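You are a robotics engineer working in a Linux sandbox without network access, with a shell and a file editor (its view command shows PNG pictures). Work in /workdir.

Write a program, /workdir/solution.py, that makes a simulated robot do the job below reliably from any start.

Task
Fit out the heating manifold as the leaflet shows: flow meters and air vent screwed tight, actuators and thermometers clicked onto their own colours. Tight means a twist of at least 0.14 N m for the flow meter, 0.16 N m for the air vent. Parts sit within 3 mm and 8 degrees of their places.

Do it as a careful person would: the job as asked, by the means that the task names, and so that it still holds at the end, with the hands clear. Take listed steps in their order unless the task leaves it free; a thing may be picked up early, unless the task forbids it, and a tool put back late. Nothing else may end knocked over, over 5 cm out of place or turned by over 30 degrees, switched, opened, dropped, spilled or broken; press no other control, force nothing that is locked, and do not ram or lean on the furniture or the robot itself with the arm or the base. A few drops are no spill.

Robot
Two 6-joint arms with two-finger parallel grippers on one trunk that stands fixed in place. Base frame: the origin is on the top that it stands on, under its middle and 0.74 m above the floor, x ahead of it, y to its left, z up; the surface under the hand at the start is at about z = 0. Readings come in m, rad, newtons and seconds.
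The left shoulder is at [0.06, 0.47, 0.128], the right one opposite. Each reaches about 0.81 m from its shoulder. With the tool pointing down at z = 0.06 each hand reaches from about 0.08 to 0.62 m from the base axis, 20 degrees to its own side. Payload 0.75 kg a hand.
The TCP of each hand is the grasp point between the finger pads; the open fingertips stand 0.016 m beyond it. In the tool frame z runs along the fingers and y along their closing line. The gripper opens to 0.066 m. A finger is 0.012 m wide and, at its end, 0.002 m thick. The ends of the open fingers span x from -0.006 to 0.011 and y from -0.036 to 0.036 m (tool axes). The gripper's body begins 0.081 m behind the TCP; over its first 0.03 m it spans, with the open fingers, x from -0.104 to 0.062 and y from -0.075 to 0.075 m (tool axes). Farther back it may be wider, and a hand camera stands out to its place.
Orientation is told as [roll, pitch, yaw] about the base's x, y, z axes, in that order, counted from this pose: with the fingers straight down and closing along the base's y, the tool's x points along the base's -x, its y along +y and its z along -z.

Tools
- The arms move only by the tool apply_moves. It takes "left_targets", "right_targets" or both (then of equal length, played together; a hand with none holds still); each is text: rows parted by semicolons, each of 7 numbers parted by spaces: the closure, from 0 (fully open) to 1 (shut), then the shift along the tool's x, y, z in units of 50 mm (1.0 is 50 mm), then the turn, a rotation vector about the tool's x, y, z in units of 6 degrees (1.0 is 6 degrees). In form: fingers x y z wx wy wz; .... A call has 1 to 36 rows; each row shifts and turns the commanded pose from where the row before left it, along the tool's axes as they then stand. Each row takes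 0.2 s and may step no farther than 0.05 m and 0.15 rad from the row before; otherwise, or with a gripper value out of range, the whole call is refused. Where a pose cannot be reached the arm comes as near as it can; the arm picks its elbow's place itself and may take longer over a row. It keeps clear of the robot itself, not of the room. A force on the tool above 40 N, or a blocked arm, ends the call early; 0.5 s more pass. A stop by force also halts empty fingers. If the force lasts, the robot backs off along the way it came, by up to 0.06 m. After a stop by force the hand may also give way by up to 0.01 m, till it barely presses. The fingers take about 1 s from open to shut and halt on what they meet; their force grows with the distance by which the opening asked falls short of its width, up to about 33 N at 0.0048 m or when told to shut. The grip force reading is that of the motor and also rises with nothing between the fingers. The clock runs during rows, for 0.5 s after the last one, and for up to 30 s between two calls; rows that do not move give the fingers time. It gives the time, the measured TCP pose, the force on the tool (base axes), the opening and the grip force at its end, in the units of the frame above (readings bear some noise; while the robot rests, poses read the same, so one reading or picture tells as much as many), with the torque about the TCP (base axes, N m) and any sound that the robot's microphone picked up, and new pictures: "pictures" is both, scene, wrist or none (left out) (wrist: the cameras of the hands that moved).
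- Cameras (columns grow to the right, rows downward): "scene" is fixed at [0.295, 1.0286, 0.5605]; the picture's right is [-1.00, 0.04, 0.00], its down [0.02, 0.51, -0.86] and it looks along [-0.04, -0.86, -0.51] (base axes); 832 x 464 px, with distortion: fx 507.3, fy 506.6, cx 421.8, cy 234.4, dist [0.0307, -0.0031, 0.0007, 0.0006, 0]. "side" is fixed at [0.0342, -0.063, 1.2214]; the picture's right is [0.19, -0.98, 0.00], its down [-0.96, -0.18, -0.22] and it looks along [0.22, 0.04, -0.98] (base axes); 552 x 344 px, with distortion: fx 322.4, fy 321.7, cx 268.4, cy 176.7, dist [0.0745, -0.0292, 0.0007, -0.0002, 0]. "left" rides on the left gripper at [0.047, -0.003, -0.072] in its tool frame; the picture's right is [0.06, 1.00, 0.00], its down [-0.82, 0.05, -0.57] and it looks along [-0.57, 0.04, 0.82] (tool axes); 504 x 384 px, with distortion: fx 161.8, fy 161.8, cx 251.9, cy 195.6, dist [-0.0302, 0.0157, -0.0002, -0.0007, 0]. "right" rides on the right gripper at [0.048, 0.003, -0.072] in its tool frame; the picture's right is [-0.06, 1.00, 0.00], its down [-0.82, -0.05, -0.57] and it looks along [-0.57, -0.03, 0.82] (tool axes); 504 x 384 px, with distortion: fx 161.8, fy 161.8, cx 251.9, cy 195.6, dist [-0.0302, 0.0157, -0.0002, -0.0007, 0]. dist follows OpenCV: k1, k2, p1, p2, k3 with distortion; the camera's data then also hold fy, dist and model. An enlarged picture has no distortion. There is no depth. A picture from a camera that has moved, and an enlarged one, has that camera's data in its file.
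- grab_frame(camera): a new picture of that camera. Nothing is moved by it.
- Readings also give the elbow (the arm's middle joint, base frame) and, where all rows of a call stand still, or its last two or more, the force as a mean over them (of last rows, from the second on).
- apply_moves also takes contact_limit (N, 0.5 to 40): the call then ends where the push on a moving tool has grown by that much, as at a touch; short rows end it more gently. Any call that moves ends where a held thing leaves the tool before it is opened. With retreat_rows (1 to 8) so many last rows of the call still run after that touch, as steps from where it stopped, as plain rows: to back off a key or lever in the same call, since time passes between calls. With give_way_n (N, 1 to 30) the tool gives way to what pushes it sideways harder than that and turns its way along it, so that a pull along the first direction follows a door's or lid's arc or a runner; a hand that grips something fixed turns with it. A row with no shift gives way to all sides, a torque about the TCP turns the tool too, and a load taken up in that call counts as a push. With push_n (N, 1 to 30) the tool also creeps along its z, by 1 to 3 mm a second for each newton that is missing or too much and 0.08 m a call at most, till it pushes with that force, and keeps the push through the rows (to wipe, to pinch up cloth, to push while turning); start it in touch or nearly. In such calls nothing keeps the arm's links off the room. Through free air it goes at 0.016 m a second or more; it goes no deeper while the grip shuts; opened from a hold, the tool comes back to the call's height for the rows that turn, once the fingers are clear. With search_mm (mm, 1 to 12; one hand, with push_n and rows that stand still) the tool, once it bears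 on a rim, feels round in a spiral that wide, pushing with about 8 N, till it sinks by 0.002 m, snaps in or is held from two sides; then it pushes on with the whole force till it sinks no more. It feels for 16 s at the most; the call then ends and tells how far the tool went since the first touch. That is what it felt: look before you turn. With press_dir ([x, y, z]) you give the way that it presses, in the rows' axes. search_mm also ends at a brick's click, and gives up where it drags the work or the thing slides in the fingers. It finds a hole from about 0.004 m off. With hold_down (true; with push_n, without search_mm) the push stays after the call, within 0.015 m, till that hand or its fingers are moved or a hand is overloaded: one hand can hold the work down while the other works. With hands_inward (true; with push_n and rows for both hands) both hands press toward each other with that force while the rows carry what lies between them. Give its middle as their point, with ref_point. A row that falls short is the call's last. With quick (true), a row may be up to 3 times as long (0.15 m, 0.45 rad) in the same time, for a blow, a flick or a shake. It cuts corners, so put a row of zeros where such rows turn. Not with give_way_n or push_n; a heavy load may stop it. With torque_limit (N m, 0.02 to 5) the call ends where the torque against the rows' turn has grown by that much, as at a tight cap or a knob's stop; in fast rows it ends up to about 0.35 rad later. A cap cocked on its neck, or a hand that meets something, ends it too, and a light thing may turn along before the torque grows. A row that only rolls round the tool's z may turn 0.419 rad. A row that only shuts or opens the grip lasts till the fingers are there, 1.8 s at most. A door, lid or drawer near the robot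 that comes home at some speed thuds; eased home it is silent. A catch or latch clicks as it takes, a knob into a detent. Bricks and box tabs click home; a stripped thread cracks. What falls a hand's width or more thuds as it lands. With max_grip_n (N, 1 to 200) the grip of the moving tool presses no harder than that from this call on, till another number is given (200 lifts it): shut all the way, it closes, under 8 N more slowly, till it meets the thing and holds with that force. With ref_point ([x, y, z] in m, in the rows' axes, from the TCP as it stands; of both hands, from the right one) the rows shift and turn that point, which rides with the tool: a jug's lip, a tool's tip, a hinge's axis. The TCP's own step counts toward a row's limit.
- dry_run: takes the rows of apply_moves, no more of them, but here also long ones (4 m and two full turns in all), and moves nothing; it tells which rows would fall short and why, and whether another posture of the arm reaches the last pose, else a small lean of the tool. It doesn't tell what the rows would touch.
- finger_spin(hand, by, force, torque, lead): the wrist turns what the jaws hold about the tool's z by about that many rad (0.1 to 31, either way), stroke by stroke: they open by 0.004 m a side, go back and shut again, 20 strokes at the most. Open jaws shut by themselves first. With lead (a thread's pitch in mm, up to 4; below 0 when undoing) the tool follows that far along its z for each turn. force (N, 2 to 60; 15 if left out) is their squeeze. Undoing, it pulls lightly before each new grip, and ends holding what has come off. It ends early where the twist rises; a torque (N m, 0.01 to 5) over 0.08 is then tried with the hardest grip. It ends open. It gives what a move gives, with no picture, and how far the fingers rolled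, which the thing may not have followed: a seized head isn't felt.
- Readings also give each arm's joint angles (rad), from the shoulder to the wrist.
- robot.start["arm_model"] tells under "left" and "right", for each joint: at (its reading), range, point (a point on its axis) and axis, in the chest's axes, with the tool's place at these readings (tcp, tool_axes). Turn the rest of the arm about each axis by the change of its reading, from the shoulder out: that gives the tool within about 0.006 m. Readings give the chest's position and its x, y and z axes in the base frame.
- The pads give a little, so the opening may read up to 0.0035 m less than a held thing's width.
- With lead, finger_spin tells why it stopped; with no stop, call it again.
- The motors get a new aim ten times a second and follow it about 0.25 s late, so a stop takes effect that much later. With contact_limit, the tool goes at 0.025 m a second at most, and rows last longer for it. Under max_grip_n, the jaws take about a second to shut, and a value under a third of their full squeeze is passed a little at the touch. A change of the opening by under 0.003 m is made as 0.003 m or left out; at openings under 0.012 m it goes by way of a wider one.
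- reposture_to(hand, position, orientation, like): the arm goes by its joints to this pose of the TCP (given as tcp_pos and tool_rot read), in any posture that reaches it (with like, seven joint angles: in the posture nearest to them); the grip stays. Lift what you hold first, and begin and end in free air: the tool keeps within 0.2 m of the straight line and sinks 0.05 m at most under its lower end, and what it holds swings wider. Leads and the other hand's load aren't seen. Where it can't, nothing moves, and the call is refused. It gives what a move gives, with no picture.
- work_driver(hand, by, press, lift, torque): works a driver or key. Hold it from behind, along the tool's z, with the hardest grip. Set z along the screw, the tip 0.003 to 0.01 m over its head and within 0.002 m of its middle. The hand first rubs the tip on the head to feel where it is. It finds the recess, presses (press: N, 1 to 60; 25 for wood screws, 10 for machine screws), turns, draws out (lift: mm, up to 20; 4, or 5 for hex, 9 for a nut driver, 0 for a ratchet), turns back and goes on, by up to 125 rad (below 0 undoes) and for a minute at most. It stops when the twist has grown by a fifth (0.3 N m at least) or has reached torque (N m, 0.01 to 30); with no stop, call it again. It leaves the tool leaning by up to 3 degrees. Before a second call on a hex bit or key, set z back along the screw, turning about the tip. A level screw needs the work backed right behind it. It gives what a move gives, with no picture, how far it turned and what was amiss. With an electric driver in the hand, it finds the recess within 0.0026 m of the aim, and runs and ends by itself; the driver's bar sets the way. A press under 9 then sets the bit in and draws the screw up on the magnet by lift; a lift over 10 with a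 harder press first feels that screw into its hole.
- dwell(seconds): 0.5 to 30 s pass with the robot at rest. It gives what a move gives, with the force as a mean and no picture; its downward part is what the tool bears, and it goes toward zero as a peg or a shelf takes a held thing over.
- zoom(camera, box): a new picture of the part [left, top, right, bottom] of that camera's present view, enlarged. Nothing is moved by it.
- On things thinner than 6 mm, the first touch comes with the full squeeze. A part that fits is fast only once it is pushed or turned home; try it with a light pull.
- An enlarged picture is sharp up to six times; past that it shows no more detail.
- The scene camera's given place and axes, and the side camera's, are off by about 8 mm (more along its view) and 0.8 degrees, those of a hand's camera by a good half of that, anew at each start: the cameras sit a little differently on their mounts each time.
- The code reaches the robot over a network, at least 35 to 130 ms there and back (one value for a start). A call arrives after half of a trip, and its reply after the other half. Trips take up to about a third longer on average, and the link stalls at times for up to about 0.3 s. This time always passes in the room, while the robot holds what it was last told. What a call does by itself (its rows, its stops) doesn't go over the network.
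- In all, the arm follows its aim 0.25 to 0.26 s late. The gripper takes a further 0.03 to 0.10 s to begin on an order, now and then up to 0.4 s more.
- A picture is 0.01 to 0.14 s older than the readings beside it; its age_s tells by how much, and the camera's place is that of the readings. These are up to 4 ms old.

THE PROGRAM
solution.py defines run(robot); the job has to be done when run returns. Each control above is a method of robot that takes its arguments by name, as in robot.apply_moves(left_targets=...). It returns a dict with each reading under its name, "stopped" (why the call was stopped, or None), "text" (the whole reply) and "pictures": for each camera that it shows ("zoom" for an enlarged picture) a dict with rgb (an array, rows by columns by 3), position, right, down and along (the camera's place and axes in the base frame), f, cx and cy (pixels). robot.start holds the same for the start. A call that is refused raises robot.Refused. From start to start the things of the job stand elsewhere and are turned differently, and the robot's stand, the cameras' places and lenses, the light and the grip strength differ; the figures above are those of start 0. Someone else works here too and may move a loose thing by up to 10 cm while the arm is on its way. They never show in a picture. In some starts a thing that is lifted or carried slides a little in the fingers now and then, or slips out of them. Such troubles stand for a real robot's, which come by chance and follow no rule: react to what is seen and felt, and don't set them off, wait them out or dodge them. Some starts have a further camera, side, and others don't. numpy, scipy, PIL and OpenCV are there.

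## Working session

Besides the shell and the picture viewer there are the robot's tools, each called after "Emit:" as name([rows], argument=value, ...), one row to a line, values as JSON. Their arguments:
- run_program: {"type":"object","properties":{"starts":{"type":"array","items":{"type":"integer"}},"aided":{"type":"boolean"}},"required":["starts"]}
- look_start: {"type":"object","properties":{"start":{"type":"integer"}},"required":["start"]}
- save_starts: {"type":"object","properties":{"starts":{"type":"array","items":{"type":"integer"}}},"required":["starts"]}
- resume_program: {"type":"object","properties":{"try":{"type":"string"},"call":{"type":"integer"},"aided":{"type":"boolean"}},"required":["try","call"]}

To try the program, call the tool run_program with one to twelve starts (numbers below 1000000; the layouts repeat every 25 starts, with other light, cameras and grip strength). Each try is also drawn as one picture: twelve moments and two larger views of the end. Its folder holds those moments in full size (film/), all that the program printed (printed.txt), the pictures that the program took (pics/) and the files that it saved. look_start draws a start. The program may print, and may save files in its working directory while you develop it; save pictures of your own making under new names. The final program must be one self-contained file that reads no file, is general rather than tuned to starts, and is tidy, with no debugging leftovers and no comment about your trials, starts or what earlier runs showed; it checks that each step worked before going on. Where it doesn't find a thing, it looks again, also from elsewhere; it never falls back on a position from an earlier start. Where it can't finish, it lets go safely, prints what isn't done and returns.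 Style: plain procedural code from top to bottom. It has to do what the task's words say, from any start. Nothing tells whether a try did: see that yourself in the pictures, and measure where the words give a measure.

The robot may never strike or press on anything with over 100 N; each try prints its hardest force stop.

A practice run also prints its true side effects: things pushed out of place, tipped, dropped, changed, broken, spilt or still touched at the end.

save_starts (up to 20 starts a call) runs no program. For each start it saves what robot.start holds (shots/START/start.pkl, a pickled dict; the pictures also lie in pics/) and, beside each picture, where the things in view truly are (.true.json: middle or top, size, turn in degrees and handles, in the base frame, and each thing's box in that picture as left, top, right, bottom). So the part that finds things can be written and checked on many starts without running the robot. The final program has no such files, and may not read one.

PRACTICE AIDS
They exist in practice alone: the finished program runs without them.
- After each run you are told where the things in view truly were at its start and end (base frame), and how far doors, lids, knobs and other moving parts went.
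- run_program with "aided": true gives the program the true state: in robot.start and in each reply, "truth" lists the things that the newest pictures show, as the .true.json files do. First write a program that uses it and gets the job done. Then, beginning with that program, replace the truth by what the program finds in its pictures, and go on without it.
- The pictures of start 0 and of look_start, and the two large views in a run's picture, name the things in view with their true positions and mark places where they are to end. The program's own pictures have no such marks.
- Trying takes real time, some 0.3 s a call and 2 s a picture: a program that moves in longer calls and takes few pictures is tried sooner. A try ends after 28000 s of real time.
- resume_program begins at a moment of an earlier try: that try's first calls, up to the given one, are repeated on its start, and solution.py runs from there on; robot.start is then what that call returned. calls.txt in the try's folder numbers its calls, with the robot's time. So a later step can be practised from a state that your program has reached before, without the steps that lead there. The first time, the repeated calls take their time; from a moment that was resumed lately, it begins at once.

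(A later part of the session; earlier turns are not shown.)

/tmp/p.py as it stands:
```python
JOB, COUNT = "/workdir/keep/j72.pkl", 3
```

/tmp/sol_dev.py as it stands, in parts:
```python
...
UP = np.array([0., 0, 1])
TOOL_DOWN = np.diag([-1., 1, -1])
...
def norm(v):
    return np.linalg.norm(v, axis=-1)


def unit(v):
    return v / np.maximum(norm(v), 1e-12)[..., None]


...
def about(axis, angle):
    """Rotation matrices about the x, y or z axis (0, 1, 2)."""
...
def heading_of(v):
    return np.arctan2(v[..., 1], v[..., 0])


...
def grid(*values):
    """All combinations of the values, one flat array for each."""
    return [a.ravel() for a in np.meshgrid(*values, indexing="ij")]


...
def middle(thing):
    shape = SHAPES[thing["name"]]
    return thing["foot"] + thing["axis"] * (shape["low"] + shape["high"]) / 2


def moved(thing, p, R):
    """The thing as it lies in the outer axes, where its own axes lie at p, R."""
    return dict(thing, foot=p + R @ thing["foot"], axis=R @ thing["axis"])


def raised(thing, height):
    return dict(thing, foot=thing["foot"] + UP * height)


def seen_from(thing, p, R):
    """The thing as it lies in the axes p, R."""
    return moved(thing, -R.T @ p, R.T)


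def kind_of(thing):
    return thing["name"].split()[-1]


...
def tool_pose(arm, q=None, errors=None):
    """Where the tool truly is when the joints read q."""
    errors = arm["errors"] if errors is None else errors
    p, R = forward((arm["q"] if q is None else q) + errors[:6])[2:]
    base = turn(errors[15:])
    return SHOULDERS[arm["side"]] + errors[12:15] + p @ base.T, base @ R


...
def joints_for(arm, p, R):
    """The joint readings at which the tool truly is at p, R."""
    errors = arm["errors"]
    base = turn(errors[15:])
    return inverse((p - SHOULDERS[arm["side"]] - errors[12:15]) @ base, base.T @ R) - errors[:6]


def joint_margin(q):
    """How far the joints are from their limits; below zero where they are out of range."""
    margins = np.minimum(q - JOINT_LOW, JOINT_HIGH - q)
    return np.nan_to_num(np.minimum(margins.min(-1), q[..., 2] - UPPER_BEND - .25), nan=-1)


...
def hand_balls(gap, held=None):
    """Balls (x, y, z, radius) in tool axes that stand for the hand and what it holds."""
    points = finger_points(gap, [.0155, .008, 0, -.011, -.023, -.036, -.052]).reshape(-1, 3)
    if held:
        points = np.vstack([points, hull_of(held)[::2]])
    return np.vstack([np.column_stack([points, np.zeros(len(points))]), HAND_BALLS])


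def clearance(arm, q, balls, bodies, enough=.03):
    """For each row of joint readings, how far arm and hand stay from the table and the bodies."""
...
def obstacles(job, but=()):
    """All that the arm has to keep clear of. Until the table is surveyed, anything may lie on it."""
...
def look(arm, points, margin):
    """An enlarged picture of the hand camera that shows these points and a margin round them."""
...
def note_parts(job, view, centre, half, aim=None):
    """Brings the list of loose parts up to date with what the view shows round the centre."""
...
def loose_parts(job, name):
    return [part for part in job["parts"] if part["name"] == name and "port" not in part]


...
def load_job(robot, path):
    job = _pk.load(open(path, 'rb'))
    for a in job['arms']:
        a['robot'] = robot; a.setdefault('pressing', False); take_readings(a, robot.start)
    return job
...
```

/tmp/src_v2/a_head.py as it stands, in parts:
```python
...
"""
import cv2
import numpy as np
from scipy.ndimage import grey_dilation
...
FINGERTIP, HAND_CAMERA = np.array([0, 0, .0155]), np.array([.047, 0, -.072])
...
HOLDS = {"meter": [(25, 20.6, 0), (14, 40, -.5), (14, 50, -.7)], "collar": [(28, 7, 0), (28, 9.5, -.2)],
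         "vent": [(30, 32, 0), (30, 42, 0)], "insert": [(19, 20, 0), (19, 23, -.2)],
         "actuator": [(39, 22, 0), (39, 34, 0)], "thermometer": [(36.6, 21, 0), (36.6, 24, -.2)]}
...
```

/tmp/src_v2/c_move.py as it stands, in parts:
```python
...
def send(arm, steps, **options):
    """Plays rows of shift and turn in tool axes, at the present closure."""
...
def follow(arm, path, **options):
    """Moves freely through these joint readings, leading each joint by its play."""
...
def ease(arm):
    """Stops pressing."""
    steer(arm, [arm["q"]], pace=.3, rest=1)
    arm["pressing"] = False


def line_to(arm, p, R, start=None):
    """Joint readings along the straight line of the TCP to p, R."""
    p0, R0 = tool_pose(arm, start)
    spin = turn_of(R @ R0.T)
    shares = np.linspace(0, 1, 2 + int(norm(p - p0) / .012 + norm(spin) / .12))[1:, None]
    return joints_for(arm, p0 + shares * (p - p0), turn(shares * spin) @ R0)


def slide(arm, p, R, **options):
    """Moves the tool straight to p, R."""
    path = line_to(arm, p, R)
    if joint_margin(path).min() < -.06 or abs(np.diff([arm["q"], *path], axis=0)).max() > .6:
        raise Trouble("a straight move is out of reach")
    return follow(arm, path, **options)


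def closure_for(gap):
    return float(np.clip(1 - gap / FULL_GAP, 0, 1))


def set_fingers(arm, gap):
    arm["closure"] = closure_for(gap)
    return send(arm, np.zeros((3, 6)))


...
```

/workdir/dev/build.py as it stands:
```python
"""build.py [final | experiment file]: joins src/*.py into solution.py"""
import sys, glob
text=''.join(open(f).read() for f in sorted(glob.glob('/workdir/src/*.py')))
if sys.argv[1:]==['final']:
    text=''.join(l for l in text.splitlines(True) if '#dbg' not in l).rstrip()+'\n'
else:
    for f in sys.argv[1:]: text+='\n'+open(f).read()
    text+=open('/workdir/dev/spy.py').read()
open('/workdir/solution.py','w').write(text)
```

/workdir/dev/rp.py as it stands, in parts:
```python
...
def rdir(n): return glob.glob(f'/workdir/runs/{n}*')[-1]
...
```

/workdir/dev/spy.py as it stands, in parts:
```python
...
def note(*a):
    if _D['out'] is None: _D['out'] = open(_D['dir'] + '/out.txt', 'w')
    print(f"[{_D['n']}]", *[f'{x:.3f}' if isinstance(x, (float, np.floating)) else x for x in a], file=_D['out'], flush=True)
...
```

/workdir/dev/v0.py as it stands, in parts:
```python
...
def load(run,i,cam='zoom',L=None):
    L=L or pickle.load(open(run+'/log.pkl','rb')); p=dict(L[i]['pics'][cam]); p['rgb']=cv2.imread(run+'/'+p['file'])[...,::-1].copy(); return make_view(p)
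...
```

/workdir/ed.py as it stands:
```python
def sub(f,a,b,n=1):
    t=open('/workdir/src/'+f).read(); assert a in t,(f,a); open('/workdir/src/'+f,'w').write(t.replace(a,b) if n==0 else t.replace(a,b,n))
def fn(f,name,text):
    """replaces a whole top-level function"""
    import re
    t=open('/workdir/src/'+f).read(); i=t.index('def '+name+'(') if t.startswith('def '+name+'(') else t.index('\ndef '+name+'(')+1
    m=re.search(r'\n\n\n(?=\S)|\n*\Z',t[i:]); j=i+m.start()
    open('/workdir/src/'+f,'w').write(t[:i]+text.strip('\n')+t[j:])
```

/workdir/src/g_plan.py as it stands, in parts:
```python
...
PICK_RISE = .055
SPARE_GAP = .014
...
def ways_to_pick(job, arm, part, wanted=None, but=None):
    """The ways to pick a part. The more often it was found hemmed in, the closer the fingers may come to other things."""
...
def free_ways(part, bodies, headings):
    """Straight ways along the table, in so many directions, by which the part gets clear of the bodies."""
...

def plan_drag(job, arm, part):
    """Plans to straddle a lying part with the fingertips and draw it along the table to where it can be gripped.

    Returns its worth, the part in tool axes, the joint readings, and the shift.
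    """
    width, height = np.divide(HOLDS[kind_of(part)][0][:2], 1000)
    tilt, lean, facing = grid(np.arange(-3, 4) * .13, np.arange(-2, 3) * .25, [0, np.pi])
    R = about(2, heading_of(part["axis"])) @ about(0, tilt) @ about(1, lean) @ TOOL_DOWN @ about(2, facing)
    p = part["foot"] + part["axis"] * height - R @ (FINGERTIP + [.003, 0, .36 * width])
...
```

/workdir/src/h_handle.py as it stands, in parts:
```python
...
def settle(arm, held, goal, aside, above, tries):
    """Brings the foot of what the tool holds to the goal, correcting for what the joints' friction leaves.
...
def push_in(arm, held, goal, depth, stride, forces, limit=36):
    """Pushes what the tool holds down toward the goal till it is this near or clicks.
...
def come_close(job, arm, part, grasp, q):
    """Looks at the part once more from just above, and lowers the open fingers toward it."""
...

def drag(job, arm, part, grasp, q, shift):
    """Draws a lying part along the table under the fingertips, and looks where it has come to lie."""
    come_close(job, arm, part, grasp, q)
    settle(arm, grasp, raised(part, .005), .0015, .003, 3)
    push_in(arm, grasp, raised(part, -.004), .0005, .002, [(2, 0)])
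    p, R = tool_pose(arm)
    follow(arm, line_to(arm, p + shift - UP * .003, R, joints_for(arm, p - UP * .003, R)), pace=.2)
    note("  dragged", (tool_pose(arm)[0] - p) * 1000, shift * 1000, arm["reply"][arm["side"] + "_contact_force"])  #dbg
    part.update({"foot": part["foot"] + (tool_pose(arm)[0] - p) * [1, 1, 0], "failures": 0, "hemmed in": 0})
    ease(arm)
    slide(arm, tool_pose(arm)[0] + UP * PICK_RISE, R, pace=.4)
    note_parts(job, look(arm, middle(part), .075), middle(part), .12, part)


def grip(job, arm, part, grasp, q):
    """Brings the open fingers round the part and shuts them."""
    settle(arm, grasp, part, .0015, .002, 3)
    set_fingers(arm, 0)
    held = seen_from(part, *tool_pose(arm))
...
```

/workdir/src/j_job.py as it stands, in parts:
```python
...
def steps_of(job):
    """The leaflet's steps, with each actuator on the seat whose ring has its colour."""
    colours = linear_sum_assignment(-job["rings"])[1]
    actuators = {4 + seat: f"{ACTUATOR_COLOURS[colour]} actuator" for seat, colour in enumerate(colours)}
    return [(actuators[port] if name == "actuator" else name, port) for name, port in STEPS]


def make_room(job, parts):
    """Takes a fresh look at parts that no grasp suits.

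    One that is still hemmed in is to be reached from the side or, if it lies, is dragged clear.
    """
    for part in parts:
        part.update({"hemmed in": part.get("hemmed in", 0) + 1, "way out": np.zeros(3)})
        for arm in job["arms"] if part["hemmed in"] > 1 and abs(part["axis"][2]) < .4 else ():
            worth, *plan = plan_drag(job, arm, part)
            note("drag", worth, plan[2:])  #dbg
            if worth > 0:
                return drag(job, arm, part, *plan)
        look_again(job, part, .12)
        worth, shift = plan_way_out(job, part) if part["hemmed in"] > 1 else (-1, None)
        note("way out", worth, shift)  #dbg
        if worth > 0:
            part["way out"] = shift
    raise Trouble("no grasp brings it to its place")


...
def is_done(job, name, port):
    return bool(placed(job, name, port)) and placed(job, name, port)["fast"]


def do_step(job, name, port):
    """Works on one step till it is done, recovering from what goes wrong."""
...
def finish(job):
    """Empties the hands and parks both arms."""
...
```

```bash
cd /workdir && cat > /tmp/e.py <<'E'
import sys; sys.path.insert(0,'/workdir')
from ed import *
sub('c_move.py','''def set_fingers(arm, gap):
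    arm["closure"] = closure_for(gap)
    return send(arm, np.zeros((3, 6)))''','''def set_fingers(arm, gap, force=200):
    arm["closure"] = closure_for(gap)
    return send(arm, np.zeros((3, 6)), max_grip_n=force)''')
fn('h_handle.py','drag','''
def drag(job, arm, part, grasp, q, shift):
    """Pinches a lying part lightly with the fingertips, draws it along the table, and looks where it has come to lie."""
    come_close(job, arm, part, grasp, q)
    settle(arm, grasp, raised(part, .005), .0015, .003, 3)
    push_in(arm, grasp, raised(part, -.003), .0005, .002, [(2, 0)])
    set_fingers(arm, 0, force=8)
    start, (p, R) = part["foot"], tool_pose(arm)
    follow(arm, line_to(arm, p + shift - UP * .002, R, joints_for(arm, p - UP * .002, R)), pace=.2)
    note("  dragged", (tool_pose(arm)[0] - p) * 1000, shift * 1000, arm["gap"], arm["reply"][arm["side"] + "_contact_force"])  #dbg
    part.update(foot=start + (tool_pose(arm)[0] - p) * [1, 1, 0], failures=0)
    ease(arm)
    set_fingers(arm, grasp["width"] + SPARE_GAP + .006)
    slide(arm, tool_pose(arm)[0] + UP * PICK_RISE, R, pace=.4)
    note_parts(job, look(arm, middle(part), .075), middle(part), .12, part)
    if norm(part["foot"] - start) > .015:
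        part["hemmed in"] = 0
''')
fn('g_plan.py','plan_drag','''
def plan_drag(job, arm, part, share):
    """Plans to straddle a lying part where it has this share of its width, and to draw it to where it can be gripped.

    Returns its worth, the part in tool axes, the joint readings, and the shift.
    """
    width, height = np.divide(HOLDS[kind_of(part)][0][:2], 1000)
    tilt, lean, facing = grid(np.arange(-5, 6) * .13, np.arange(-2, 3) * .25, [0, np.pi])
    R = about(2, heading_of(part["axis"])) @ about(0, tilt) @ about(1, lean) @ TOOL_DOWN @ about(2, facing)
    p = part["foot"] + part["axis"] * height - R @ (FINGERTIP + [.003, 0, np.sqrt(1 - share ** 2) * width / 2])
    racks = job["racks"].values()
    bodies = [dict(body, slack=.004 * any(body is rack for rack in racks)) for body in obstacles(job, [part])]
    balls, options = hand_balls(share * width), []
    for way, free in free_ways(part, bodies, 48):
        q = joints_for(arm, p + np.vstack([way, way[[0, -1]] + UP * PICK_RISE])[:, None], R)
        room = np.where(joint_margin(q).min(0) > .05, .012, -1)
        for level in q:
            some = room > .003
            if some.any():
                room[some] = np.minimum(room[some], clearance(arm, level[some], balls, bodies, .012))
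        k = np.where(room > .003, room - .005 * abs(tilt) - .002 * abs(lean), -1).argmax()
        if room[k] > .003:
            options.append((min(free, .03) + 3 * room[k] - .1 * norm(way[-1]), k, q[0, k], way[-1]))
    plans = [(-1,)]
    for worth, k, q, shift in sorted(options, key=lambda option: -option[0])[:6]:
        score = ways_to_pick(job, arm, moved(part, shift, np.eye(3)), but=part)[0].max()
        grasp = dict(seen_from(part, p[k], R[k]), width=share * width - SPARE_GAP)
        plans.append((score + 20 * worth * (score > 0), grasp, q, shift))
    return max(plans, key=lambda plan: plan[0])
''')
sub('j_job.py','''        for arm in job["arms"] if part["hemmed in"] > 1 and abs(part["axis"][2]) < .4 else ():
            worth, *plan = plan_drag(job, arm, part)
            note("drag", worth, plan[2:])  #dbg''','''        draggable = part["hemmed in"] > 1 and abs(part["axis"][2]) < .4
        for share, arm in product((.95, .75), job["arms"]) if draggable else ():
            worth, *plan = plan_drag(job, arm, part, share)
            note("drag", worth, share, plan[2:], tool_pose(arm, plan[1])[1][:, 2] if plan else "")  #dbg''')
sub('a_head.py','import cv2\n','from itertools import product\n\nimport cv2\n')
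E
python3 /tmp/e.py && cat > /tmp/t1.py <<'E'
for r,n in (('039_start14',302),('039_start16',263),('039_start17',249),('039_start18',293),('039_start21',337),('043_start77',264),('043_start79',251),('043_start84',286)):
    job=pickle.load(open(rdir(r)+f'/job_{n}.pkl','rb'))
    job.setdefault('vain searches',0); job.setdefault('troublesome',None)
    part=loose_parts(job,'flow meter')[0]; part['hemmed in']=2
    print(r,np.round(middle(part)*1000),np.round(part['axis'],2))
    for share,arm in product((.95,.85,.75),job['arms']):
        t=time.time(); w,*plan=plan_drag(job,arm,part,share)
        if w>0: print('   ',share,arm['side'],round(w,2),np.round(plan[2]*1000),np.round(tool_pose(arm,plan[1])[1][:,2],2),round(time.time()-t,1))
E
./rx /tmp/t1.py; cat dev/spy.py | grep -n "def load_job" -A14
```

```text
039_start14 [340. 156.  11.] [ 1.   -0.   -0.07]
    0.95 left 2.15 [-26. -15.   0.] [ 0.25 -0.25 -0.94] 4.6
    0.85 left 2.35 [79. 10.  0.] [-0.   -0.26 -0.97] 5.4
    0.75 left 2.47 [79. 10.  0.] [-0.   -0.26 -0.97] 5.7
039_start16 [281. 112.  11.] [-0.96  0.27 -0.12]
    0.85 left 2.55 [-80.   0.   0.] [-0.07 -0.25 -0.97] 5.6
    0.75 left 2.61 [-80.   0.   0.] [-0.07 -0.25 -0.97] 5.9
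039_start17 [330. 214.   9.] [-0.99  0.01 -0.12]
    0.85 left 2.31 [120.   0.   0.] [-0.   -0.26 -0.97] 5.2
    0.75 left 2.43 [120.   0.   0.] [-0.   -0.26 -0.97] 5.8
039_start18 [368. 211.  11.] [-0.95  0.29 -0.12]
    0.95 left 2.37 [ 48. -28.   0.] [-0.59 -0.28 -0.76] 4.5
    0.85 left 2.49 [ 77. -21.   0.] [-0.34 -0.28 -0.9 ] 5.2
    0.75 left 2.61 [ 77. -21.   0.] [-0.34 -0.28 -0.9 ] 5.7
039_start21 [365. 300.  11.] [ 0.88 -0.46 -0.09]
    0.75 left 2.48 [80.  0.  0.] [ 0.1  -0.34 -0.94] 5.7
043_start77 [386. 162.  11.] [ 0.99 -0.   -0.12]
    0.85 left 2.28 [55.  0.  0.] [-0.   -0.26 -0.97] 5.2
    0.75 left 2.3 [-21. -21.   0.] [ 0.25 -0.25 -0.94] 5.3
043_start79 [433. 370.  11.] [-0.27 -0.95 -0.12]
    0.95 left 3.06 [30.  4.  0.] [-0.12  0.04 -0.99] 10.1
    0.85 left 3.06 [30.  4.  0.] [ 0. -0. -1.] 10.5
    0.75 left 3.06 [30.  4.  0.] [-0. -0. -1.] 10.4
043_start84 [426.  -4.  13.] [-0.02  0.99 -0.13]
    0.95 right 2.23 [ 15. -26.   0.] [-0.34  0.47 -0.81] 4.8
    0.85 right 2.35 [ 15. -26.   0.] [-0.34  0.47 -0.81] 4.8
    0.75 right 2.46 [ 15. -26.   0.] [-0.34  0.47 -0.81] 5.0
21:def load_job(robot, path):
22-    job = _pk.load(open(path, 'rb'))
23-    for a in job['arms']:
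24-        a['robot'] = robot; a.setdefault('pressing', False); take_readings(a, robot.start)
25-    return job
26-class Spy:
27-    def __init__(s, robot):
28-        s.r = robot; s.start = robot.start; s.Refused = robot.Refused; s.f = open('calls.pkl', 'wb'); _pk.dump(('start', {}, robot.start), s.f); s.f.flush()
29-    def __getattr__(s, name):
30-        def call(**k):
31-            r = getattr(s.r, name)(**k); _D['n'] += 1; _D['truth'] = r.get('truth', _D.get('truth'))
32-            d = dict(r, pictures={c: dict(p, rgb=cv2.imencode('.png', p['rgb'], [16, 1])[1]) for c, p in r.get('pictures', {}).items()})
33-            _pk.dump((name, k, d), s.f); s.f.flush()
34-            extra = [l for l in r.get('text','').split('\n') if not l.startswith(('left_', 'right_', 'time_s', 'chest', 'left joints', 'right joints', 'stops so far')) and l.strip()]
35-            if name != 'zoom' and (extra or r.get('stopped')): note('   >', name, {a: b for a, b in k.items() if 'targets' not in a}, ' | '.join(extra)[:400])
```

```bash
cd /workdir && sed -i 's/product((.95, .75), job/product((.95, .85, .75), job/' src/j_job.py && cat > dev/x10.py <<'E'
def run(robot):
    best = None
    for r, n in CASES:
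        path = f'/workdir/runs/{r}/job_{n}.pkl'
        j = _pk.load(open(path, 'rb'))
        d = sum(norm(np.array(a['reply'][a['side'] + '_tcp_pos']) - robot.start[a['side'] + '_tcp_pos']) for a in j['arms'])
        if best is None or d < best[0]: best = d, path
    note('job', best)
    job = load_job(robot, best[1]); job.setdefault('vain searches', 0); job.setdefault('troublesome', None)
    todo = [s for s in steps_of(job) if not is_done(job, *s)][:COUNT]
    try:
        for name, port in todo: do_step(job, name, port)
    except Trouble as t: print(t)
    finish(job)
E
printf "CASES, COUNT = [('039_start14',302),('039_start16',263),('039_start17',249),('039_start18',293),('040_start46',233),('043_start77',264),('043_start79',251),('043_start84',286),('040_start42',273)], 1\n" > /tmp/p.py; python3 dev/build.py /tmp/p.py dev/x10.py; head -3 runs/043_start84/calls.txt; sed -n 284,290p runs/043_start84/calls.txt
```

```text
1 3.5 s apply_moves
2 4.3 s apply_moves
3 6.2 s apply_moves
284 550.0 s apply_moves
285 557.1 s apply_moves
286 557.2 s zoom
287 568.9 s apply_moves
288 569.0 s zoom
289 570.7 s apply_moves
290 571.9 s apply_moves
```

Emit:
resume_program(try="043_start84", call=286)

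```text
start 84: the program crashed; ended at 557 s after 0 calls; force stops 0; side effects: none; picture: runs/047_start84/film.png
truly, at the start (base frame, m): locking collar middle [0.151, 0.134, 0.007], turned 35.0 degrees; locking collar middle [0.325, 0.519, 0.007], turned -78.0 degrees; locking collar middle [0.54, 0.203, 0.007], turned -162.0 degrees; locking collar middle [0.47, 0.169, 0.007], turned 106.0 degrees; valve insert middle [0.398, -0.205, 0.016], turned 164.0 degrees; valve insert middle [0.485, -0.045, 0.016], turned 47.0 degrees; valve insert middle [0.116, -0.18, 0.016], turned 156.0 degrees; valve insert middle [0.19, -0.527, 0.016], turned 131.0 degrees; yellow actuator middle [0.32, -0.562, 0.02], turned 21.0 degrees; blue actuator middle [0.2, -0.438, 0.02], turned -61.0 degrees; green actuator middle [0.432, -0.297, 0.02], turned 167.0 degrees; orange actuator middle [0.062, -0.258, 0.02], turned -59.0 degrees; flow meter middle [0.231, 0.523, 0.011], turned -9.0 degrees; flow meter middle [0.15, 0.288, 0.011], turned 155.0 degrees; flow meter middle [0.448, 0.369, 0.011], turned 144.0 degrees; flow meter middle [0.469, 0.057, 0.011], turned 109.0 degrees
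truly, at the end (base frame, m): locking collar middle [0.151, 0.134, 0.007], turned 35.0 degrees; locking collar middle [0.325, 0.519, 0.007], turned -78.0 degrees; locking collar middle [0.54, 0.203, 0.007], turned -162.0 degrees; locking collar middle [0.47, 0.169, 0.007], turned 106.0 degrees; valve insert middle [0.398, -0.205, 0.016], turned 164.0 degrees; valve insert middle [0.485, -0.045, 0.016], turned 47.0 degrees; valve insert middle [0.116, -0.18, 0.016], turned 156.0 degrees; valve insert middle [0.19, -0.527, 0.016], turned 131.0 degrees; yellow actuator middle [0.32, -0.562, 0.02], turned 21.0 degrees; blue actuator middle [0.2, -0.438, 0.02], turned -61.0 degrees; green actuator middle [0.432, -0.297, 0.02], turned 167.0 degrees; orange actuator middle [0.062, -0.258, 0.02], turned -59.0 degrees; flow meter middle [0.379, 0.087, 0.114], turned -13.0 degrees; flow meter middle [0.38, -0.023, 0.114], turned 152.0 degrees; flow meter middle [0.38, 0.032, 0.114], turned -127.0 degrees; flow meter middle [0.421, -0.005, 0.011], turned -170.0 degrees
Traceback (most recent call last):
  File "solution.py", line 2230, in run
    try: _run(Spy(robot) if type(robot).__name__ != 'Replay' else robot)
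         ~~~~^^^^^^^^^^^^^^^^^^^^^^^^^^^^^^^^^^^^^^^^^^^^^^^^^^^^^^^^^^^
  File "solution.py", line 2182, in run
    d = sum(norm(np.array(a['reply'][a['side'] + '_tcp_pos']) - robot.start[a['side'] + '_tcp_pos']) for a in j['arms'])
  File "solution.py", line 2182, in <genexpr>
    d = sum(norm(np.array(a['reply'][a['side'] + '_tcp_pos']) - robot.start[a['side'] + '_tcp_pos']) for a in j['arms'])
                          ~^^^^^^^^^
KeyError: 'reply'
```

```bash
cd /workdir && python3 - <<'E'
t=open('dev/x10.py').read()
import re
t=re.sub(r"        d = sum.*\n","        d = sum(norm(a['q'] - b['q']) for a, b in zip(j['arms'], load_job(robot, path)['arms']))\n",t)
open('dev/x10.py','w').write(t)
E
python3 dev/build.py /tmp/p.py dev/x10.py
```

```text
(no output)
```

Emit:
resume_program(try="043_start84", call=286)

```text
start 84: the program ran to its end; ended at 755 s after 110 calls; force stops 0; side effects: none; picture: runs/048_start84/film.png
truly, at the start (base frame, m): locking collar middle [0.151, 0.134, 0.007], turned 35.0 degrees; locking collar middle [0.325, 0.519, 0.007], turned -78.0 degrees; locking collar middle [0.54, 0.203, 0.007], turned -162.0 degrees; locking collar middle [0.47, 0.169, 0.007], turned 106.0 degrees; valve insert middle [0.398, -0.205, 0.016], turned 164.0 degrees; valve insert middle [0.485, -0.045, 0.016], turned 47.0 degrees; valve insert middle [0.116, -0.18, 0.016], turned 156.0 degrees; valve insert middle [0.19, -0.527, 0.016], turned 131.0 degrees; yellow actuator middle [0.32, -0.562, 0.02], turned 21.0 degrees; blue actuator middle [0.2, -0.438, 0.02], turned -61.0 degrees; green actuator middle [0.432, -0.297, 0.02], turned 167.0 degrees; orange actuator middle [0.062, -0.258, 0.02], turned -59.0 degrees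; flow meter middle [0.231, 0.523, 0.011], turned -9.0 degrees; flow meter middle [0.15, 0.288, 0.011], turned 155.0 degrees; flow meter middle [0.448, 0.369, 0.011], turned 144.0 degrees; flow meter middle [0.469, 0.057, 0.011], turned 109.0 degrees
truly, at the end (base frame, m): locking collar middle [0.151, 0.134, 0.007], turned 35.0 degrees; locking collar middle [0.325, 0.519, 0.007], turned -78.0 degrees; locking collar middle [0.54, 0.203, 0.007], turned -162.0 degrees; locking collar middle [0.47, 0.169, 0.007], turned 106.0 degrees; valve insert middle [0.398, -0.205, 0.016], turned 164.0 degrees; valve insert middle [0.485, -0.045, 0.016], turned 47.0 degrees; valve insert middle [0.116, -0.18, 0.016], turned 156.0 degrees; valve insert middle [0.19, -0.527, 0.016], turned 131.0 degrees; yellow actuator middle [0.32, -0.562, 0.02], turned 21.0 degrees; blue actuator middle [0.2, -0.438, 0.02], turned -61.0 degrees; green actuator middle [0.432, -0.297, 0.02], turned 167.0 degrees; orange actuator middle [0.062, -0.258, 0.02], turned -59.0 degrees; flow meter middle [0.379, 0.086, 0.114], turned -14.0 degrees; flow meter middle [0.379, -0.024, 0.114], turned 151.0 degrees; flow meter middle [0.379, 0.031, 0.114], turned -127.0 degrees; flow meter middle [0.379, -0.079, 0.114], turned 8.0 degrees
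```

```bash
cd /workdir && X="saved|again (valve|collar|blue|red|air)" ./lg 048 0 60 170 | head -60
```

```text
[0] job (np.float64(0.009296903884244482), '/workdir/runs/043_start84/job_286.pkl')
[0] ===== flow meter 3 t 557.200 
[0] plan flow meter [-9. -9.] mount [2. 2.] pick [-1. -1.]
[0] drag -1 0.950 [] 
[0] drag 2.229 0.950 [array([0.02, -0.03, 0. ])] [-0.34 0.47 -0.81]
[2] again flow meter 1.060 [0.67 251. 0.7 0. 0.48] [0.31 -0.07 0.65]
[3] settle [1.27 -0.57 -1.16]
[4] settle [-0.18 1.14 0.62]
[5] push 2 0 -2.4,0.7,3.1 t0.3 Fz4
[6] push 2 0 -3.1,1.1,0.7 t0.0 Fz6
[7] push 2 0 -3.2,1.2,-0.7 t0.1 Fz6
[9] dragged [9.95 -20.19 -0.01] [15. -25.98 0. ] 0.024 [14.5, 12.9, -1.5]
[13] again flow meter 1.088 [0.71 245. 0.69 0. 0.42] [-4.39 0.03 -0.32]
[13] ===== flow meter 3 t 585.400 
[13] plan flow meter [-9. -9.] mount [2. 2.] pick [-1. -1.]
[15] again flow meter 1.089 [0.72 171. 0.69 0. 0.6 ] [-0.13 -0.16 0.23]
[15] way out -1 None
[15] ===== flow meter 3 t 590.400 no grasp brings it to its place
[16] ===== flow meter 3 t 592.400 
[16] plan flow meter [-9. -9.] mount [2. 2.] pick [-1. -1.]
[16] drag -1 0.950 [] 
[16] drag 2.894 0.950 [array([0.05, -0.11, 0. ])] [-0.34 0.28 -0.9 ]
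[19] again flow meter 1.115 [0.75 251. 0.66 0. 0.5 ] [-0.17 0.06 0.12]
[20] settle [0.23 0.55 4.71]
[21] settle [-0.09 -0.97 -1.91]
[22] settle [0.07 0.41 0.85]
[23] push 2 0 -0.2,-0.7,4.4 t0.2 Fz0
[24] push 2 0 0.4,-0.5,3.4 t0.2 Fz4
[26] dragged [43.07 -106.23 -0.35] [45.92 -110.87 0. ] 0.023 [7.9, 5.8, -0.1]
[30] again flow meter 1.147 [0.75 256. 0.71 0. 0.72] [2.36 12.83 -0.26]
[30] ===== flow meter 3 t 621.500 
[30] plan flow meter [-9. -9.] mount [2. 2.] pick [-1. 1.93]
[30] -> 1.678 right [477.12 -117.26 13.52] staging 0.025 [22.42 0. 8.31] -97.500 [0.43 0.89 -0.14] [125.09 -90.85 16.18]
[32] again flow meter 1.129 [0.73 288. 0.7 0. 0.62] [-0.14 -0.01 -0. ]
[32] found flow meter 0.159 [0.07 173. 0.24 0. -0.04] [433.88 -166.17 11.81] [-0.02 0.99 -0.12]
[33] settle [0.42 -3.35 3.18]
[34] settle [-1.05 1.37 -1.05]
[35] settle [0.2 -0.98 -2.62]
[36] settle [-0.37 -1.56 -1.68]
[37] gripped 23.500 29.900 [20.93 0.1 7.44] [-0.99 -0. 0.13] [22.42 0. 8.31]
[40] held 0.760 0.785 393 [0.19 0.68 0.24] [0.09 -0.14 0.72]
[41] settle [1.48 -1.61 0.56]
[42] settle [0.76 -1.89 -0.78]
[43] push 2 0 -1.4,-1.4,4.4 t0.3 Fz1
[44] push 2 0 -0.9,-0.5,3.5 t0.2 Fz4
[47] ===== flow meter 3 t 649.500 
[47] plan flow meter [2.38 2.18] mount [2. 2.] pick [1.86 1.86]
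[47] -> 2.378 left [140. -60. 11.37] direct 0.025 [18.34 0. 23.54] -52.500 [0. 0. 1.] [384.92 -74.91 80.61]
[51] again flow meter 1.120 [0.7 315. 0.74 0. 0.78] [1. -3.44 0.8 ]
[52] settle [1.24 0.66 0.23]
[53] settle [2.53 -1.2 1.08]
[54] settle [0.95 -1.15 1.64]
[55] gripped 23.500 30.100 [17.75 0.29 24.01] [-0.79 -0. -0.61] [18.34 0. 23.54]
[58] held 0.715 0.741 330 [-0.72 -0.31 0.13] [0.51 -0.1 -0.65]
[58] home 0.790 390 0.802 [0.77 0.27 0.16 0.45 -0.75 0.44]
[59] settle [-1.36 1.87 -3.83]
[60] settle [1.59 -1.09 1.57]
```

```bash
cd /workdir && cat > /tmp/e.py <<'E'
import sys; sys.path.insert(0,'/workdir')
from ed import *
sub('g_plan.py','''        score = ways_to_pick(job, arm, moved(part, shift, np.eye(3)), but=part)[0].max()
        grasp = dict(seen_from(part, p[k], R[k]), width=share * width - SPARE_GAP)
        plans.append((score + 20 * worth * (score > 0), grasp, q, shift))''','''        there, short = (ways_to_pick(job, arm, moved(part, shift - unit(shift) * lack, np.eye(3)), but=part)[0].max()
                        for lack in (0, .015))
        grasp = dict(seen_from(part, p[k], R[k]), width=share * width - SPARE_GAP)
        plans.append((there + (20 * worth + max(short, 0)) * (there > 0), grasp, q, shift))''')
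sub('g_plan.py','-option[0])[:6]','-option[0])[:12]')
E
python3 /tmp/e.py && python3 dev/build.py /tmp/p.py dev/x10.py
```

```text
(no output)
```

Emit:
resume_program(try="043_start77", call=264)

```text
start 77: the program ran to its end; ended at 657 s after 78 calls; force stops 0; side effects: none; picture: runs/049_start77/film.png
truly, at the start (base frame, m): locking collar middle [0.468, 0.12, 0.007], turned 55.0 degrees; locking collar middle [0.479, 0.218, 0.007], turned -104.0 degrees; locking collar middle [0.603, 0.359, 0.007], turned 32.0 degrees; locking collar middle [0.5, 0.327, 0.007], turned 23.0 degrees; valve insert middle [0.225, -0.276, 0.016], turned 170.0 degrees; valve insert middle [0.37, -0.424, 0.016], turned 83.0 degrees; valve insert middle [0.202, -0.113, 0.016], turned -29.0 degrees; valve insert middle [0.376, -0.249, 0.016], turned -144.0 degrees; yellow actuator middle [0.415, -0.331, 0.02], turned 61.0 degrees; blue actuator middle [0.397, -0.578, 0.02], turned -17.0 degrees; green actuator middle [0.233, -0.549, 0.02], turned 142.0 degrees; orange actuator middle [0.481, -0.013, 0.02], turned -119.0 degrees; flow meter middle [0.19, 0.035, 0.011], turned -11.0 degrees; flow meter middle [0.383, 0.162, 0.011], turned 50.0 degrees; flow meter middle [0.098, 0.185, 0.011], turned 158.0 degrees; flow meter middle [0.336, 0.457, 0.011], turned -10.0 degrees
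truly, at the end (base frame, m): locking collar middle [0.468, 0.12, 0.007], turned 55.0 degrees; locking collar middle [0.479, 0.218, 0.007], turned -104.0 degrees; locking collar middle [0.603, 0.359, 0.007], turned 32.0 degrees; locking collar middle [0.5, 0.327, 0.007], turned 23.0 degrees; valve insert middle [0.225, -0.276, 0.016], turned 170.0 degrees; valve insert middle [0.37, -0.424, 0.016], turned 83.0 degrees; valve insert middle [0.202, -0.113, 0.016], turned -29.0 degrees; valve insert middle [0.376, -0.249, 0.016], turned -144.0 degrees; yellow actuator middle [0.415, -0.331, 0.02], turned 61.0 degrees; blue actuator middle [0.397, -0.578, 0.02], turned -17.0 degrees; green actuator middle [0.233, -0.549, 0.02], turned 142.0 degrees; orange actuator middle [0.481, -0.013, 0.02], turned -119.0 degrees; flow meter middle [0.379, -0.076, 0.114], turned 171.0 degrees; flow meter middle [0.379, -0.131, 0.114], turned -54.0 degrees; flow meter middle [0.38, 0.034, 0.114], turned 50.0 degrees; flow meter middle [0.379, -0.021, 0.114], turned -167.0 degrees
```

Emit:
resume_program(try="040_start46", call=233)

```text
start 46: the program crashed; ended at 511 s after 2 calls; force stops 0; side effects: none; picture: runs/050_start46/film.png
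truly, at the start (base frame, m): locking collar middle [0.311, 0.629, 0.007], turned 65.0 degrees; locking collar middle [0.45, 0.377, 0.007], turned 137.0 degrees; locking collar middle [0.212, 0.459, 0.007], turned -74.0 degrees; locking collar middle [0.437, 0.58, 0.007], turned -16.0 degrees; valve insert middle [0.359, -0.114, 0.016], turned 143.0 degrees; valve insert middle [0.194, 0.015, 0.016], turned 87.0 degrees; valve insert middle [0.446, 0.03, 0.016], turned -172.0 degrees; valve insert middle [0.36, -0.173, 0.016], turned 123.0 degrees; yellow actuator middle [0.326, -0.457, 0.02], turned -158.0 degrees; blue actuator middle [0.498, -0.051, 0.02], turned -111.0 degrees; green actuator middle [0.43, -0.122, 0.02], turned 4.0 degrees; orange actuator middle [0.134, -0.121, 0.02], turned -72.0 degrees; flow meter middle [0.563, 0.365, 0.011], turned -92.0 degrees; flow meter middle [0.475, 0.258, 0.011], turned 79.0 degrees; flow meter middle [0.369, 0.303, 0.011], turned 17.0 degrees; flow meter middle [0.448, 0.472, 0.011], turned 30.0 degrees
truly, at the end (base frame, m): locking collar middle [0.311, 0.629, 0.007], turned 65.0 degrees; locking collar middle [0.45, 0.377, 0.007], turned 137.0 degrees; locking collar middle [0.212, 0.459, 0.007], turned -74.0 degrees; locking collar middle [0.437, 0.58, 0.007], turned -16.0 degrees; valve insert middle [0.359, -0.114, 0.016], turned 143.0 degrees; valve insert middle [0.194, 0.015, 0.016], turned 87.0 degrees; valve insert middle [0.446, 0.03, 0.016], turned -172.0 degrees; valve insert middle [0.36, -0.173, 0.016], turned 123.0 degrees; yellow actuator middle [0.326, -0.457, 0.02], turned -158.0 degrees; blue actuator middle [0.498, -0.051, 0.02], turned -111.0 degrees; green actuator middle [0.43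, -0.122, 0.02], turned 4.0 degrees; orange actuator middle [0.134, -0.121, 0.02], turned -72.0 degrees; flow meter middle [0.379, 0.186, 0.114], turned 38.0 degrees; flow meter middle [0.38, 0.076, 0.114], turned -143.0 degrees; flow meter middle [0.369, 0.303, 0.011], turned 17.0 degrees; flow meter middle [0.379, 0.131, 0.114], turned -141.0 degrees
Traceback (most recent call last):
  File "solution.py", line 2231, in run
    try: _run(Spy(robot) if type(robot).__name__ != 'Replay' else robot)
         ~~~~^^^^^^^^^^^^^^^^^^^^^^^^^^^^^^^^^^^^^^^^^^^^^^^^^^^^^^^^^^^
  File "solution.py", line 2189, in run
    for name, port in todo: do_step(job, name, port)
                            ~~~~~~~^^^^^^^^^^^^^^^^^
  File "solution.py", line 2141, in do_step
    (advance if in_order else recover)(job, name, port)
    ~~~~~~~~~~~~~~~~~~~~~~~~~~~~~~~~~~^^^^^^^^^^^^^^^^^
  File "solution.py", line 2117, in advance
    return make_room(job, parts)
  File "solution.py", line 2098, in make_room
    return drag(job, arm, part, *plan)
  File "solution.py", line 1610, in drag
    come_close(job, arm, part, grasp, q)
    ~~~~~~~~~~^^^^^^^^^^^^^^^^^^^^^^^^^^
  File "solution.py", line 1594, in come_close
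    note_parts(job, look(arm, middle(part), .075), middle(part), .12, part)
                    ~~~~^^^^^^^^^^^^^^^^^^^^^^^^^
  File "solution.py", line 634, in look
    lab=cv2.cvtColor(cv2.GaussianBlur(np.float32(rgb) / 255, (0, 0), .9), cv2.COLOR_RGB2Lab) * arm["gain"])
                                                                                               ~~~^^^^^^^^
KeyError: 'gain'
```

Emit:
resume_program(try="039_start16", call=263)

```text
start 16: the program crashed; ended at 557 s after 2 calls; force stops 0; side effects: none; picture: runs/051_start16/film.png
truly, at the start (base frame, m): locking collar middle [0.522, 0.296, 0.007], turned -106.0 degrees; locking collar middle [0.555, 0.229, 0.007], turned 30.0 degrees; locking collar middle [0.439, 0.155, 0.007], turned 146.0 degrees; locking collar middle [0.552, 0.169, 0.007], turned 158.0 degrees; valve insert middle [0.375, -0.31, 0.016], turned 35.0 degrees; valve insert middle [0.121, -0.315, 0.016], turned 69.0 degrees; valve insert middle [0.177, -0.06, 0.016], turned -23.0 degrees; valve insert middle [0.374, -0.481, 0.016], turned -128.0 degrees; yellow actuator middle [0.49, -0.271, 0.02], turned -65.0 degrees; blue actuator middle [0.47, -0.517, 0.02], turned 42.0 degrees; green actuator middle [0.191, -0.172, 0.02], turned -163.0 degrees; orange actuator middle [0.473, -0.176, 0.02], turned -113.0 degrees; flow meter middle [0.17, 0.228, 0.011], turned 161.0 degrees; flow meter middle [0.283, 0.114, 0.011], turned 163.0 degrees; flow meter middle [0.513, 0.01, 0.011], turned -3.0 degrees; flow meter middle [0.17, 0.374, 0.011], turned -65.0 degrees
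truly, at the end (base frame, m): locking collar middle [0.522, 0.296, 0.007], turned -106.0 degrees; locking collar middle [0.555, 0.229, 0.007], turned 30.0 degrees; locking collar middle [0.439, 0.155, 0.007], turned 146.0 degrees; locking collar middle [0.552, 0.169, 0.007], turned 158.0 degrees; valve insert middle [0.375, -0.31, 0.016], turned 35.0 degrees; valve insert middle [0.121, -0.315, 0.016], turned 69.0 degrees; valve insert middle [0.177, -0.06, 0.016], turned -23.0 degrees; valve insert middle [0.374, -0.481, 0.016], turned -128.0 degrees; yellow actuator middle [0.49, -0.271, 0.02], turned -65.0 degrees; blue actuator middle [0.47, -0.517, 0.02], turned 42.0 degrees; green actuator middle [0.191, -0.172, 0.02], turned -163.0 degrees; orange actuator middle [0.473, -0.176, 0.02], turned -113.0 degrees; flow meter middle [0.381, -0.016, 0.114], turned 71.0 degrees; flow meter middle [0.283, 0.114, 0.011], turned 163.0 degrees; flow meter middle [0.38, -0.126, 0.114], turned -50.0 degrees; flow meter middle [0.38, -0.071, 0.114], turned -174.0 degrees
Traceback (most recent call last):
  File "solution.py", line 2231, in run
    try: _run(Spy(robot) if type(robot).__name__ != 'Replay' else robot)
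         ~~~~^^^^^^^^^^^^^^^^^^^^^^^^^^^^^^^^^^^^^^^^^^^^^^^^^^^^^^^^^^^
  File "solution.py", line 2189, in run
    for name, port in todo: do_step(job, name, port)
                            ~~~~~~~^^^^^^^^^^^^^^^^^
  File "solution.py", line 2141, in do_step
    (advance if in_order else recover)(job, name, port)
    ~~~~~~~~~~~~~~~~~~~~~~~~~~~~~~~~~~^^^^^^^^^^^^^^^^^
  File "solution.py", line 2117, in advance
    return make_room(job, parts)
  File "solution.py", line 2098, in make_room
    return drag(job, arm, part, *plan)
  File "solution.py", line 1610, in drag
    come_close(job, arm, part, grasp, q)
    ~~~~~~~~~~^^^^^^^^^^^^^^^^^^^^^^^^^^
  File "solution.py", line 1594, in come_close
    note_parts(job, look(arm, middle(part), .075), middle(part), .12, part)
                    ~~~~^^^^^^^^^^^^^^^^^^^^^^^^^
  File "solution.py", line 634, in look
    lab=cv2.cvtColor(cv2.GaussianBlur(np.float32(rgb) / 255, (0, 0), .9), cv2.COLOR_RGB2Lab) * arm["gain"])
                                                                                               ~~~^^^^^^^^
KeyError: 'gain'
```

```bash
cd /workdir && for r in 049 050 051; do X="saved|again (valve|collar|blue|red|air)" ./lg $r 0 22 170 | head -32; echo; done
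```

```text
[0] job (np.float64(0.004445141670066474), '/workdir/runs/043_start77/job_264.pkl')
[0] ===== flow meter 3 t 499.100 
[0] plan flow meter [-9. -9.] mount [1.94 2. ] pick [-1. -1.]
[0] drag -1 0.950 [] 
[0] drag -1 0.950 [] 
[0] drag 4.083 0.850 [array([0.08, 0. , 0. ])] [-0. -0.26 -0.97]
[2] again orange actuator -1.000 [0. 0. 0. 0. 0.] [0. 0. 0.]
[2] again flow meter 1.277 [0.83 234. 0.81 0. 0.56] [0.09 0.29 1.4 ]
[3] settle [0.24 0.21 -0.12]
[4] settle [0.38 0.06 0.33]
[5] push 2 0 -0.2,0.1,7.0 t0.3 Fz8
[7] > apply_moves {} stopped in row 6 (left hand): the held thing left the tool
[7] dragged [30.21 -6.31 3.68] [80. 0. 0.] 0.000 [-0.3, 0.4, 0.5]
[11] again flow meter 1.247 [0.79 290. 0.81 0. 0.68] [-7.22 -2.43 0.07]
[11] ===== flow meter 3 t 534.200 
[11] plan flow meter [0.67 -9. ] mount [1.94 2. ] pick [1.66 -1. ]
[11] -> 1.292 left [409.02 153.6 12.81] staging 0.014 [38.96 0. 26.31] -67.500 [0.44 -0.89 -0.14] [124.63 150.62 16.18]
[13] again flow meter 1.246 [0.78 294. 0.82 0. 0.38] [0.36 -0.21 -0.23]
[14] settle [-0.51 0.08 -1.49]
[15] settle [0.27 0.28 1.84]
[16] gripped 12.700 33.100 [38.76 -0.62 27.58] [-0.92 -0. -0.38] [38.96 0. 26.31]
[19] held 0.760 0.824 377 [0.2 0.86 0.07] [-0.37 -0.55 0.88]
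[20] settle [1.52 0.68 -0.72]
[21] push 2 0 1.2,0.4,4.4 t0.3 Fz3
[22] push 2 0 1.1,0.3,4.2 t0.3 Fz7

[0] job (np.float64(0.006676369743431605), '/workdir/runs/040_start46/job_233.pkl')
[0] ===== flow meter 3 t 496.300 
[0] plan flow meter [-9. -9.] mount [2. 2.] pick [-1. -1.]
[0] drag -1 0.950 [] 
[0] drag -1 0.950 [] 
[0] drag 4.176 0.850 [array([0.12, -0.02, 0. ])] [0.1 -0.34 -0.94]
[2] real s 331.659 cpu 12.746

[0] job (np.float64(0.00464757060602195), '/workdir/runs/039_start16/job_263.pkl')
[0] ===== flow meter 3 t 533.200 
[0] plan flow meter [-9. -9.] mount [1.06 2. ] pick [-1. -1.]
[0] drag -1 0.950 [] 
[0] drag -1 0.950 [] 
[0] drag 4.335 0.850 [array([-0.08, 0. , 0. ])] [-0.07 -0.25 -0.97]
[2] real s 377.815 cpu 17.466
```

```bash
cd /workdir && cat > /tmp/e.py <<'E'
import sys; sys.path.insert(0,'/workdir')
from ed import *
sub('h_handle.py','''    settle(arm, grasp, raised(part, .005), .0015, .003, 3)
    push_in(arm, grasp, raised(part, -.003), .0005, .002, [(2, 0)])
''','''    settle(arm, grasp, raised(part, .005), .0015, .003, 3)
    settle(arm, grasp, raised(part, -.001), .003, .002, 3)
''')
E
python3 /tmp/e.py && sed -i "s/a.setdefault('pressing', False);/a.setdefault('pressing', False); a.setdefault('gain', 1.);/" dev/spy.py && python3 dev/build.py /tmp/p.py dev/x10.py
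```

```text
(no output)
```

Emit:
resume_program(try="039_start16", call=263)

```text
start 16: the program ran to its end; ended at 671 s after 65 calls; force stops 0; side effects: none; picture: runs/052_start16/film.png
truly, at the start (base frame, m): locking collar middle [0.522, 0.296, 0.007], turned -106.0 degrees; locking collar middle [0.555, 0.229, 0.007], turned 30.0 degrees; locking collar middle [0.439, 0.155, 0.007], turned 146.0 degrees; locking collar middle [0.552, 0.169, 0.007], turned 158.0 degrees; valve insert middle [0.375, -0.31, 0.016], turned 35.0 degrees; valve insert middle [0.121, -0.315, 0.016], turned 69.0 degrees; valve insert middle [0.177, -0.06, 0.016], turned -23.0 degrees; valve insert middle [0.374, -0.481, 0.016], turned -128.0 degrees; yellow actuator middle [0.49, -0.271, 0.02], turned -65.0 degrees; blue actuator middle [0.47, -0.517, 0.02], turned 42.0 degrees; green actuator middle [0.191, -0.172, 0.02], turned -163.0 degrees; orange actuator middle [0.473, -0.176, 0.02], turned -113.0 degrees; flow meter middle [0.17, 0.228, 0.011], turned 161.0 degrees; flow meter middle [0.283, 0.114, 0.011], turned 163.0 degrees; flow meter middle [0.513, 0.01, 0.011], turned -3.0 degrees; flow meter middle [0.17, 0.374, 0.011], turned -65.0 degrees
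truly, at the end (base frame, m): locking collar middle [0.522, 0.296, 0.007], turned -106.0 degrees; locking collar middle [0.555, 0.229, 0.007], turned 30.0 degrees; locking collar middle [0.439, 0.155, 0.007], turned 146.0 degrees; locking collar middle [0.552, 0.169, 0.007], turned 158.0 degrees; valve insert middle [0.375, -0.31, 0.016], turned 35.0 degrees; valve insert middle [0.121, -0.315, 0.016], turned 69.0 degrees; valve insert middle [0.177, -0.06, 0.016], turned -23.0 degrees; valve insert middle [0.374, -0.481, 0.016], turned -128.0 degrees; yellow actuator middle [0.49, -0.271, 0.02], turned -65.0 degrees; blue actuator middle [0.47, -0.517, 0.02], turned 42.0 degrees; green actuator middle [0.191, -0.172, 0.02], turned -163.0 degrees; orange actuator middle [0.473, -0.176, 0.02], turned -113.0 degrees; flow meter middle [0.381, -0.016, 0.114], turned 71.0 degrees; flow meter middle [0.38, -0.181, 0.114], turned -20.0 degrees; flow meter middle [0.38, -0.126, 0.114], turned -50.0 degrees; flow meter middle [0.38, -0.071, 0.114], turned -174.0 degrees
```

Emit:
resume_program(try="040_start46", call=233)

```text
start 46: the program ran to its end; ended at 646 s after 74 calls; force stops 0; side effects: none; picture: runs/053_start46/film.png
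truly, at the start (base frame, m): locking collar middle [0.311, 0.629, 0.007], turned 65.0 degrees; locking collar middle [0.45, 0.377, 0.007], turned 137.0 degrees; locking collar middle [0.212, 0.459, 0.007], turned -74.0 degrees; locking collar middle [0.437, 0.58, 0.007], turned -16.0 degrees; valve insert middle [0.359, -0.114, 0.016], turned 143.0 degrees; valve insert middle [0.194, 0.015, 0.016], turned 87.0 degrees; valve insert middle [0.446, 0.03, 0.016], turned -172.0 degrees; valve insert middle [0.36, -0.173, 0.016], turned 123.0 degrees; yellow actuator middle [0.326, -0.457, 0.02], turned -158.0 degrees; blue actuator middle [0.498, -0.051, 0.02], turned -111.0 degrees; green actuator middle [0.43, -0.122, 0.02], turned 4.0 degrees; orange actuator middle [0.134, -0.121, 0.02], turned -72.0 degrees; flow meter middle [0.563, 0.365, 0.011], turned -92.0 degrees; flow meter middle [0.475, 0.258, 0.011], turned 79.0 degrees; flow meter middle [0.369, 0.303, 0.011], turned 17.0 degrees; flow meter middle [0.448, 0.472, 0.011], turned 30.0 degrees
truly, at the end (base frame, m): locking collar middle [0.311, 0.629, 0.007], turned 65.0 degrees; locking collar middle [0.45, 0.377, 0.007], turned 137.0 degrees; locking collar middle [0.212, 0.459, 0.007], turned -74.0 degrees; locking collar middle [0.437, 0.58, 0.007], turned -16.0 degrees; valve insert middle [0.359, -0.114, 0.016], turned 143.0 degrees; valve insert middle [0.194, 0.015, 0.016], turned 87.0 degrees; valve insert middle [0.446, 0.03, 0.016], turned -172.0 degrees; valve insert middle [0.36, -0.173, 0.016], turned 123.0 degrees; yellow actuator middle [0.326, -0.457, 0.02], turned -158.0 degrees; blue actuator middle [0.498, -0.051, 0.02], turned -111.0 degrees; green actuator middle [0.43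, -0.122, 0.02], turned 4.0 degrees; orange actuator middle [0.134, -0.121, 0.02], turned -72.0 degrees; flow meter middle [0.379, 0.186, 0.114], turned 38.0 degrees; flow meter middle [0.379, 0.076, 0.114], turned -143.0 degrees; flow meter middle [0.379, 0.021, 0.114], turned -152.0 degrees; flow meter middle [0.379, 0.131, 0.114], turned -142.0 degrees
```

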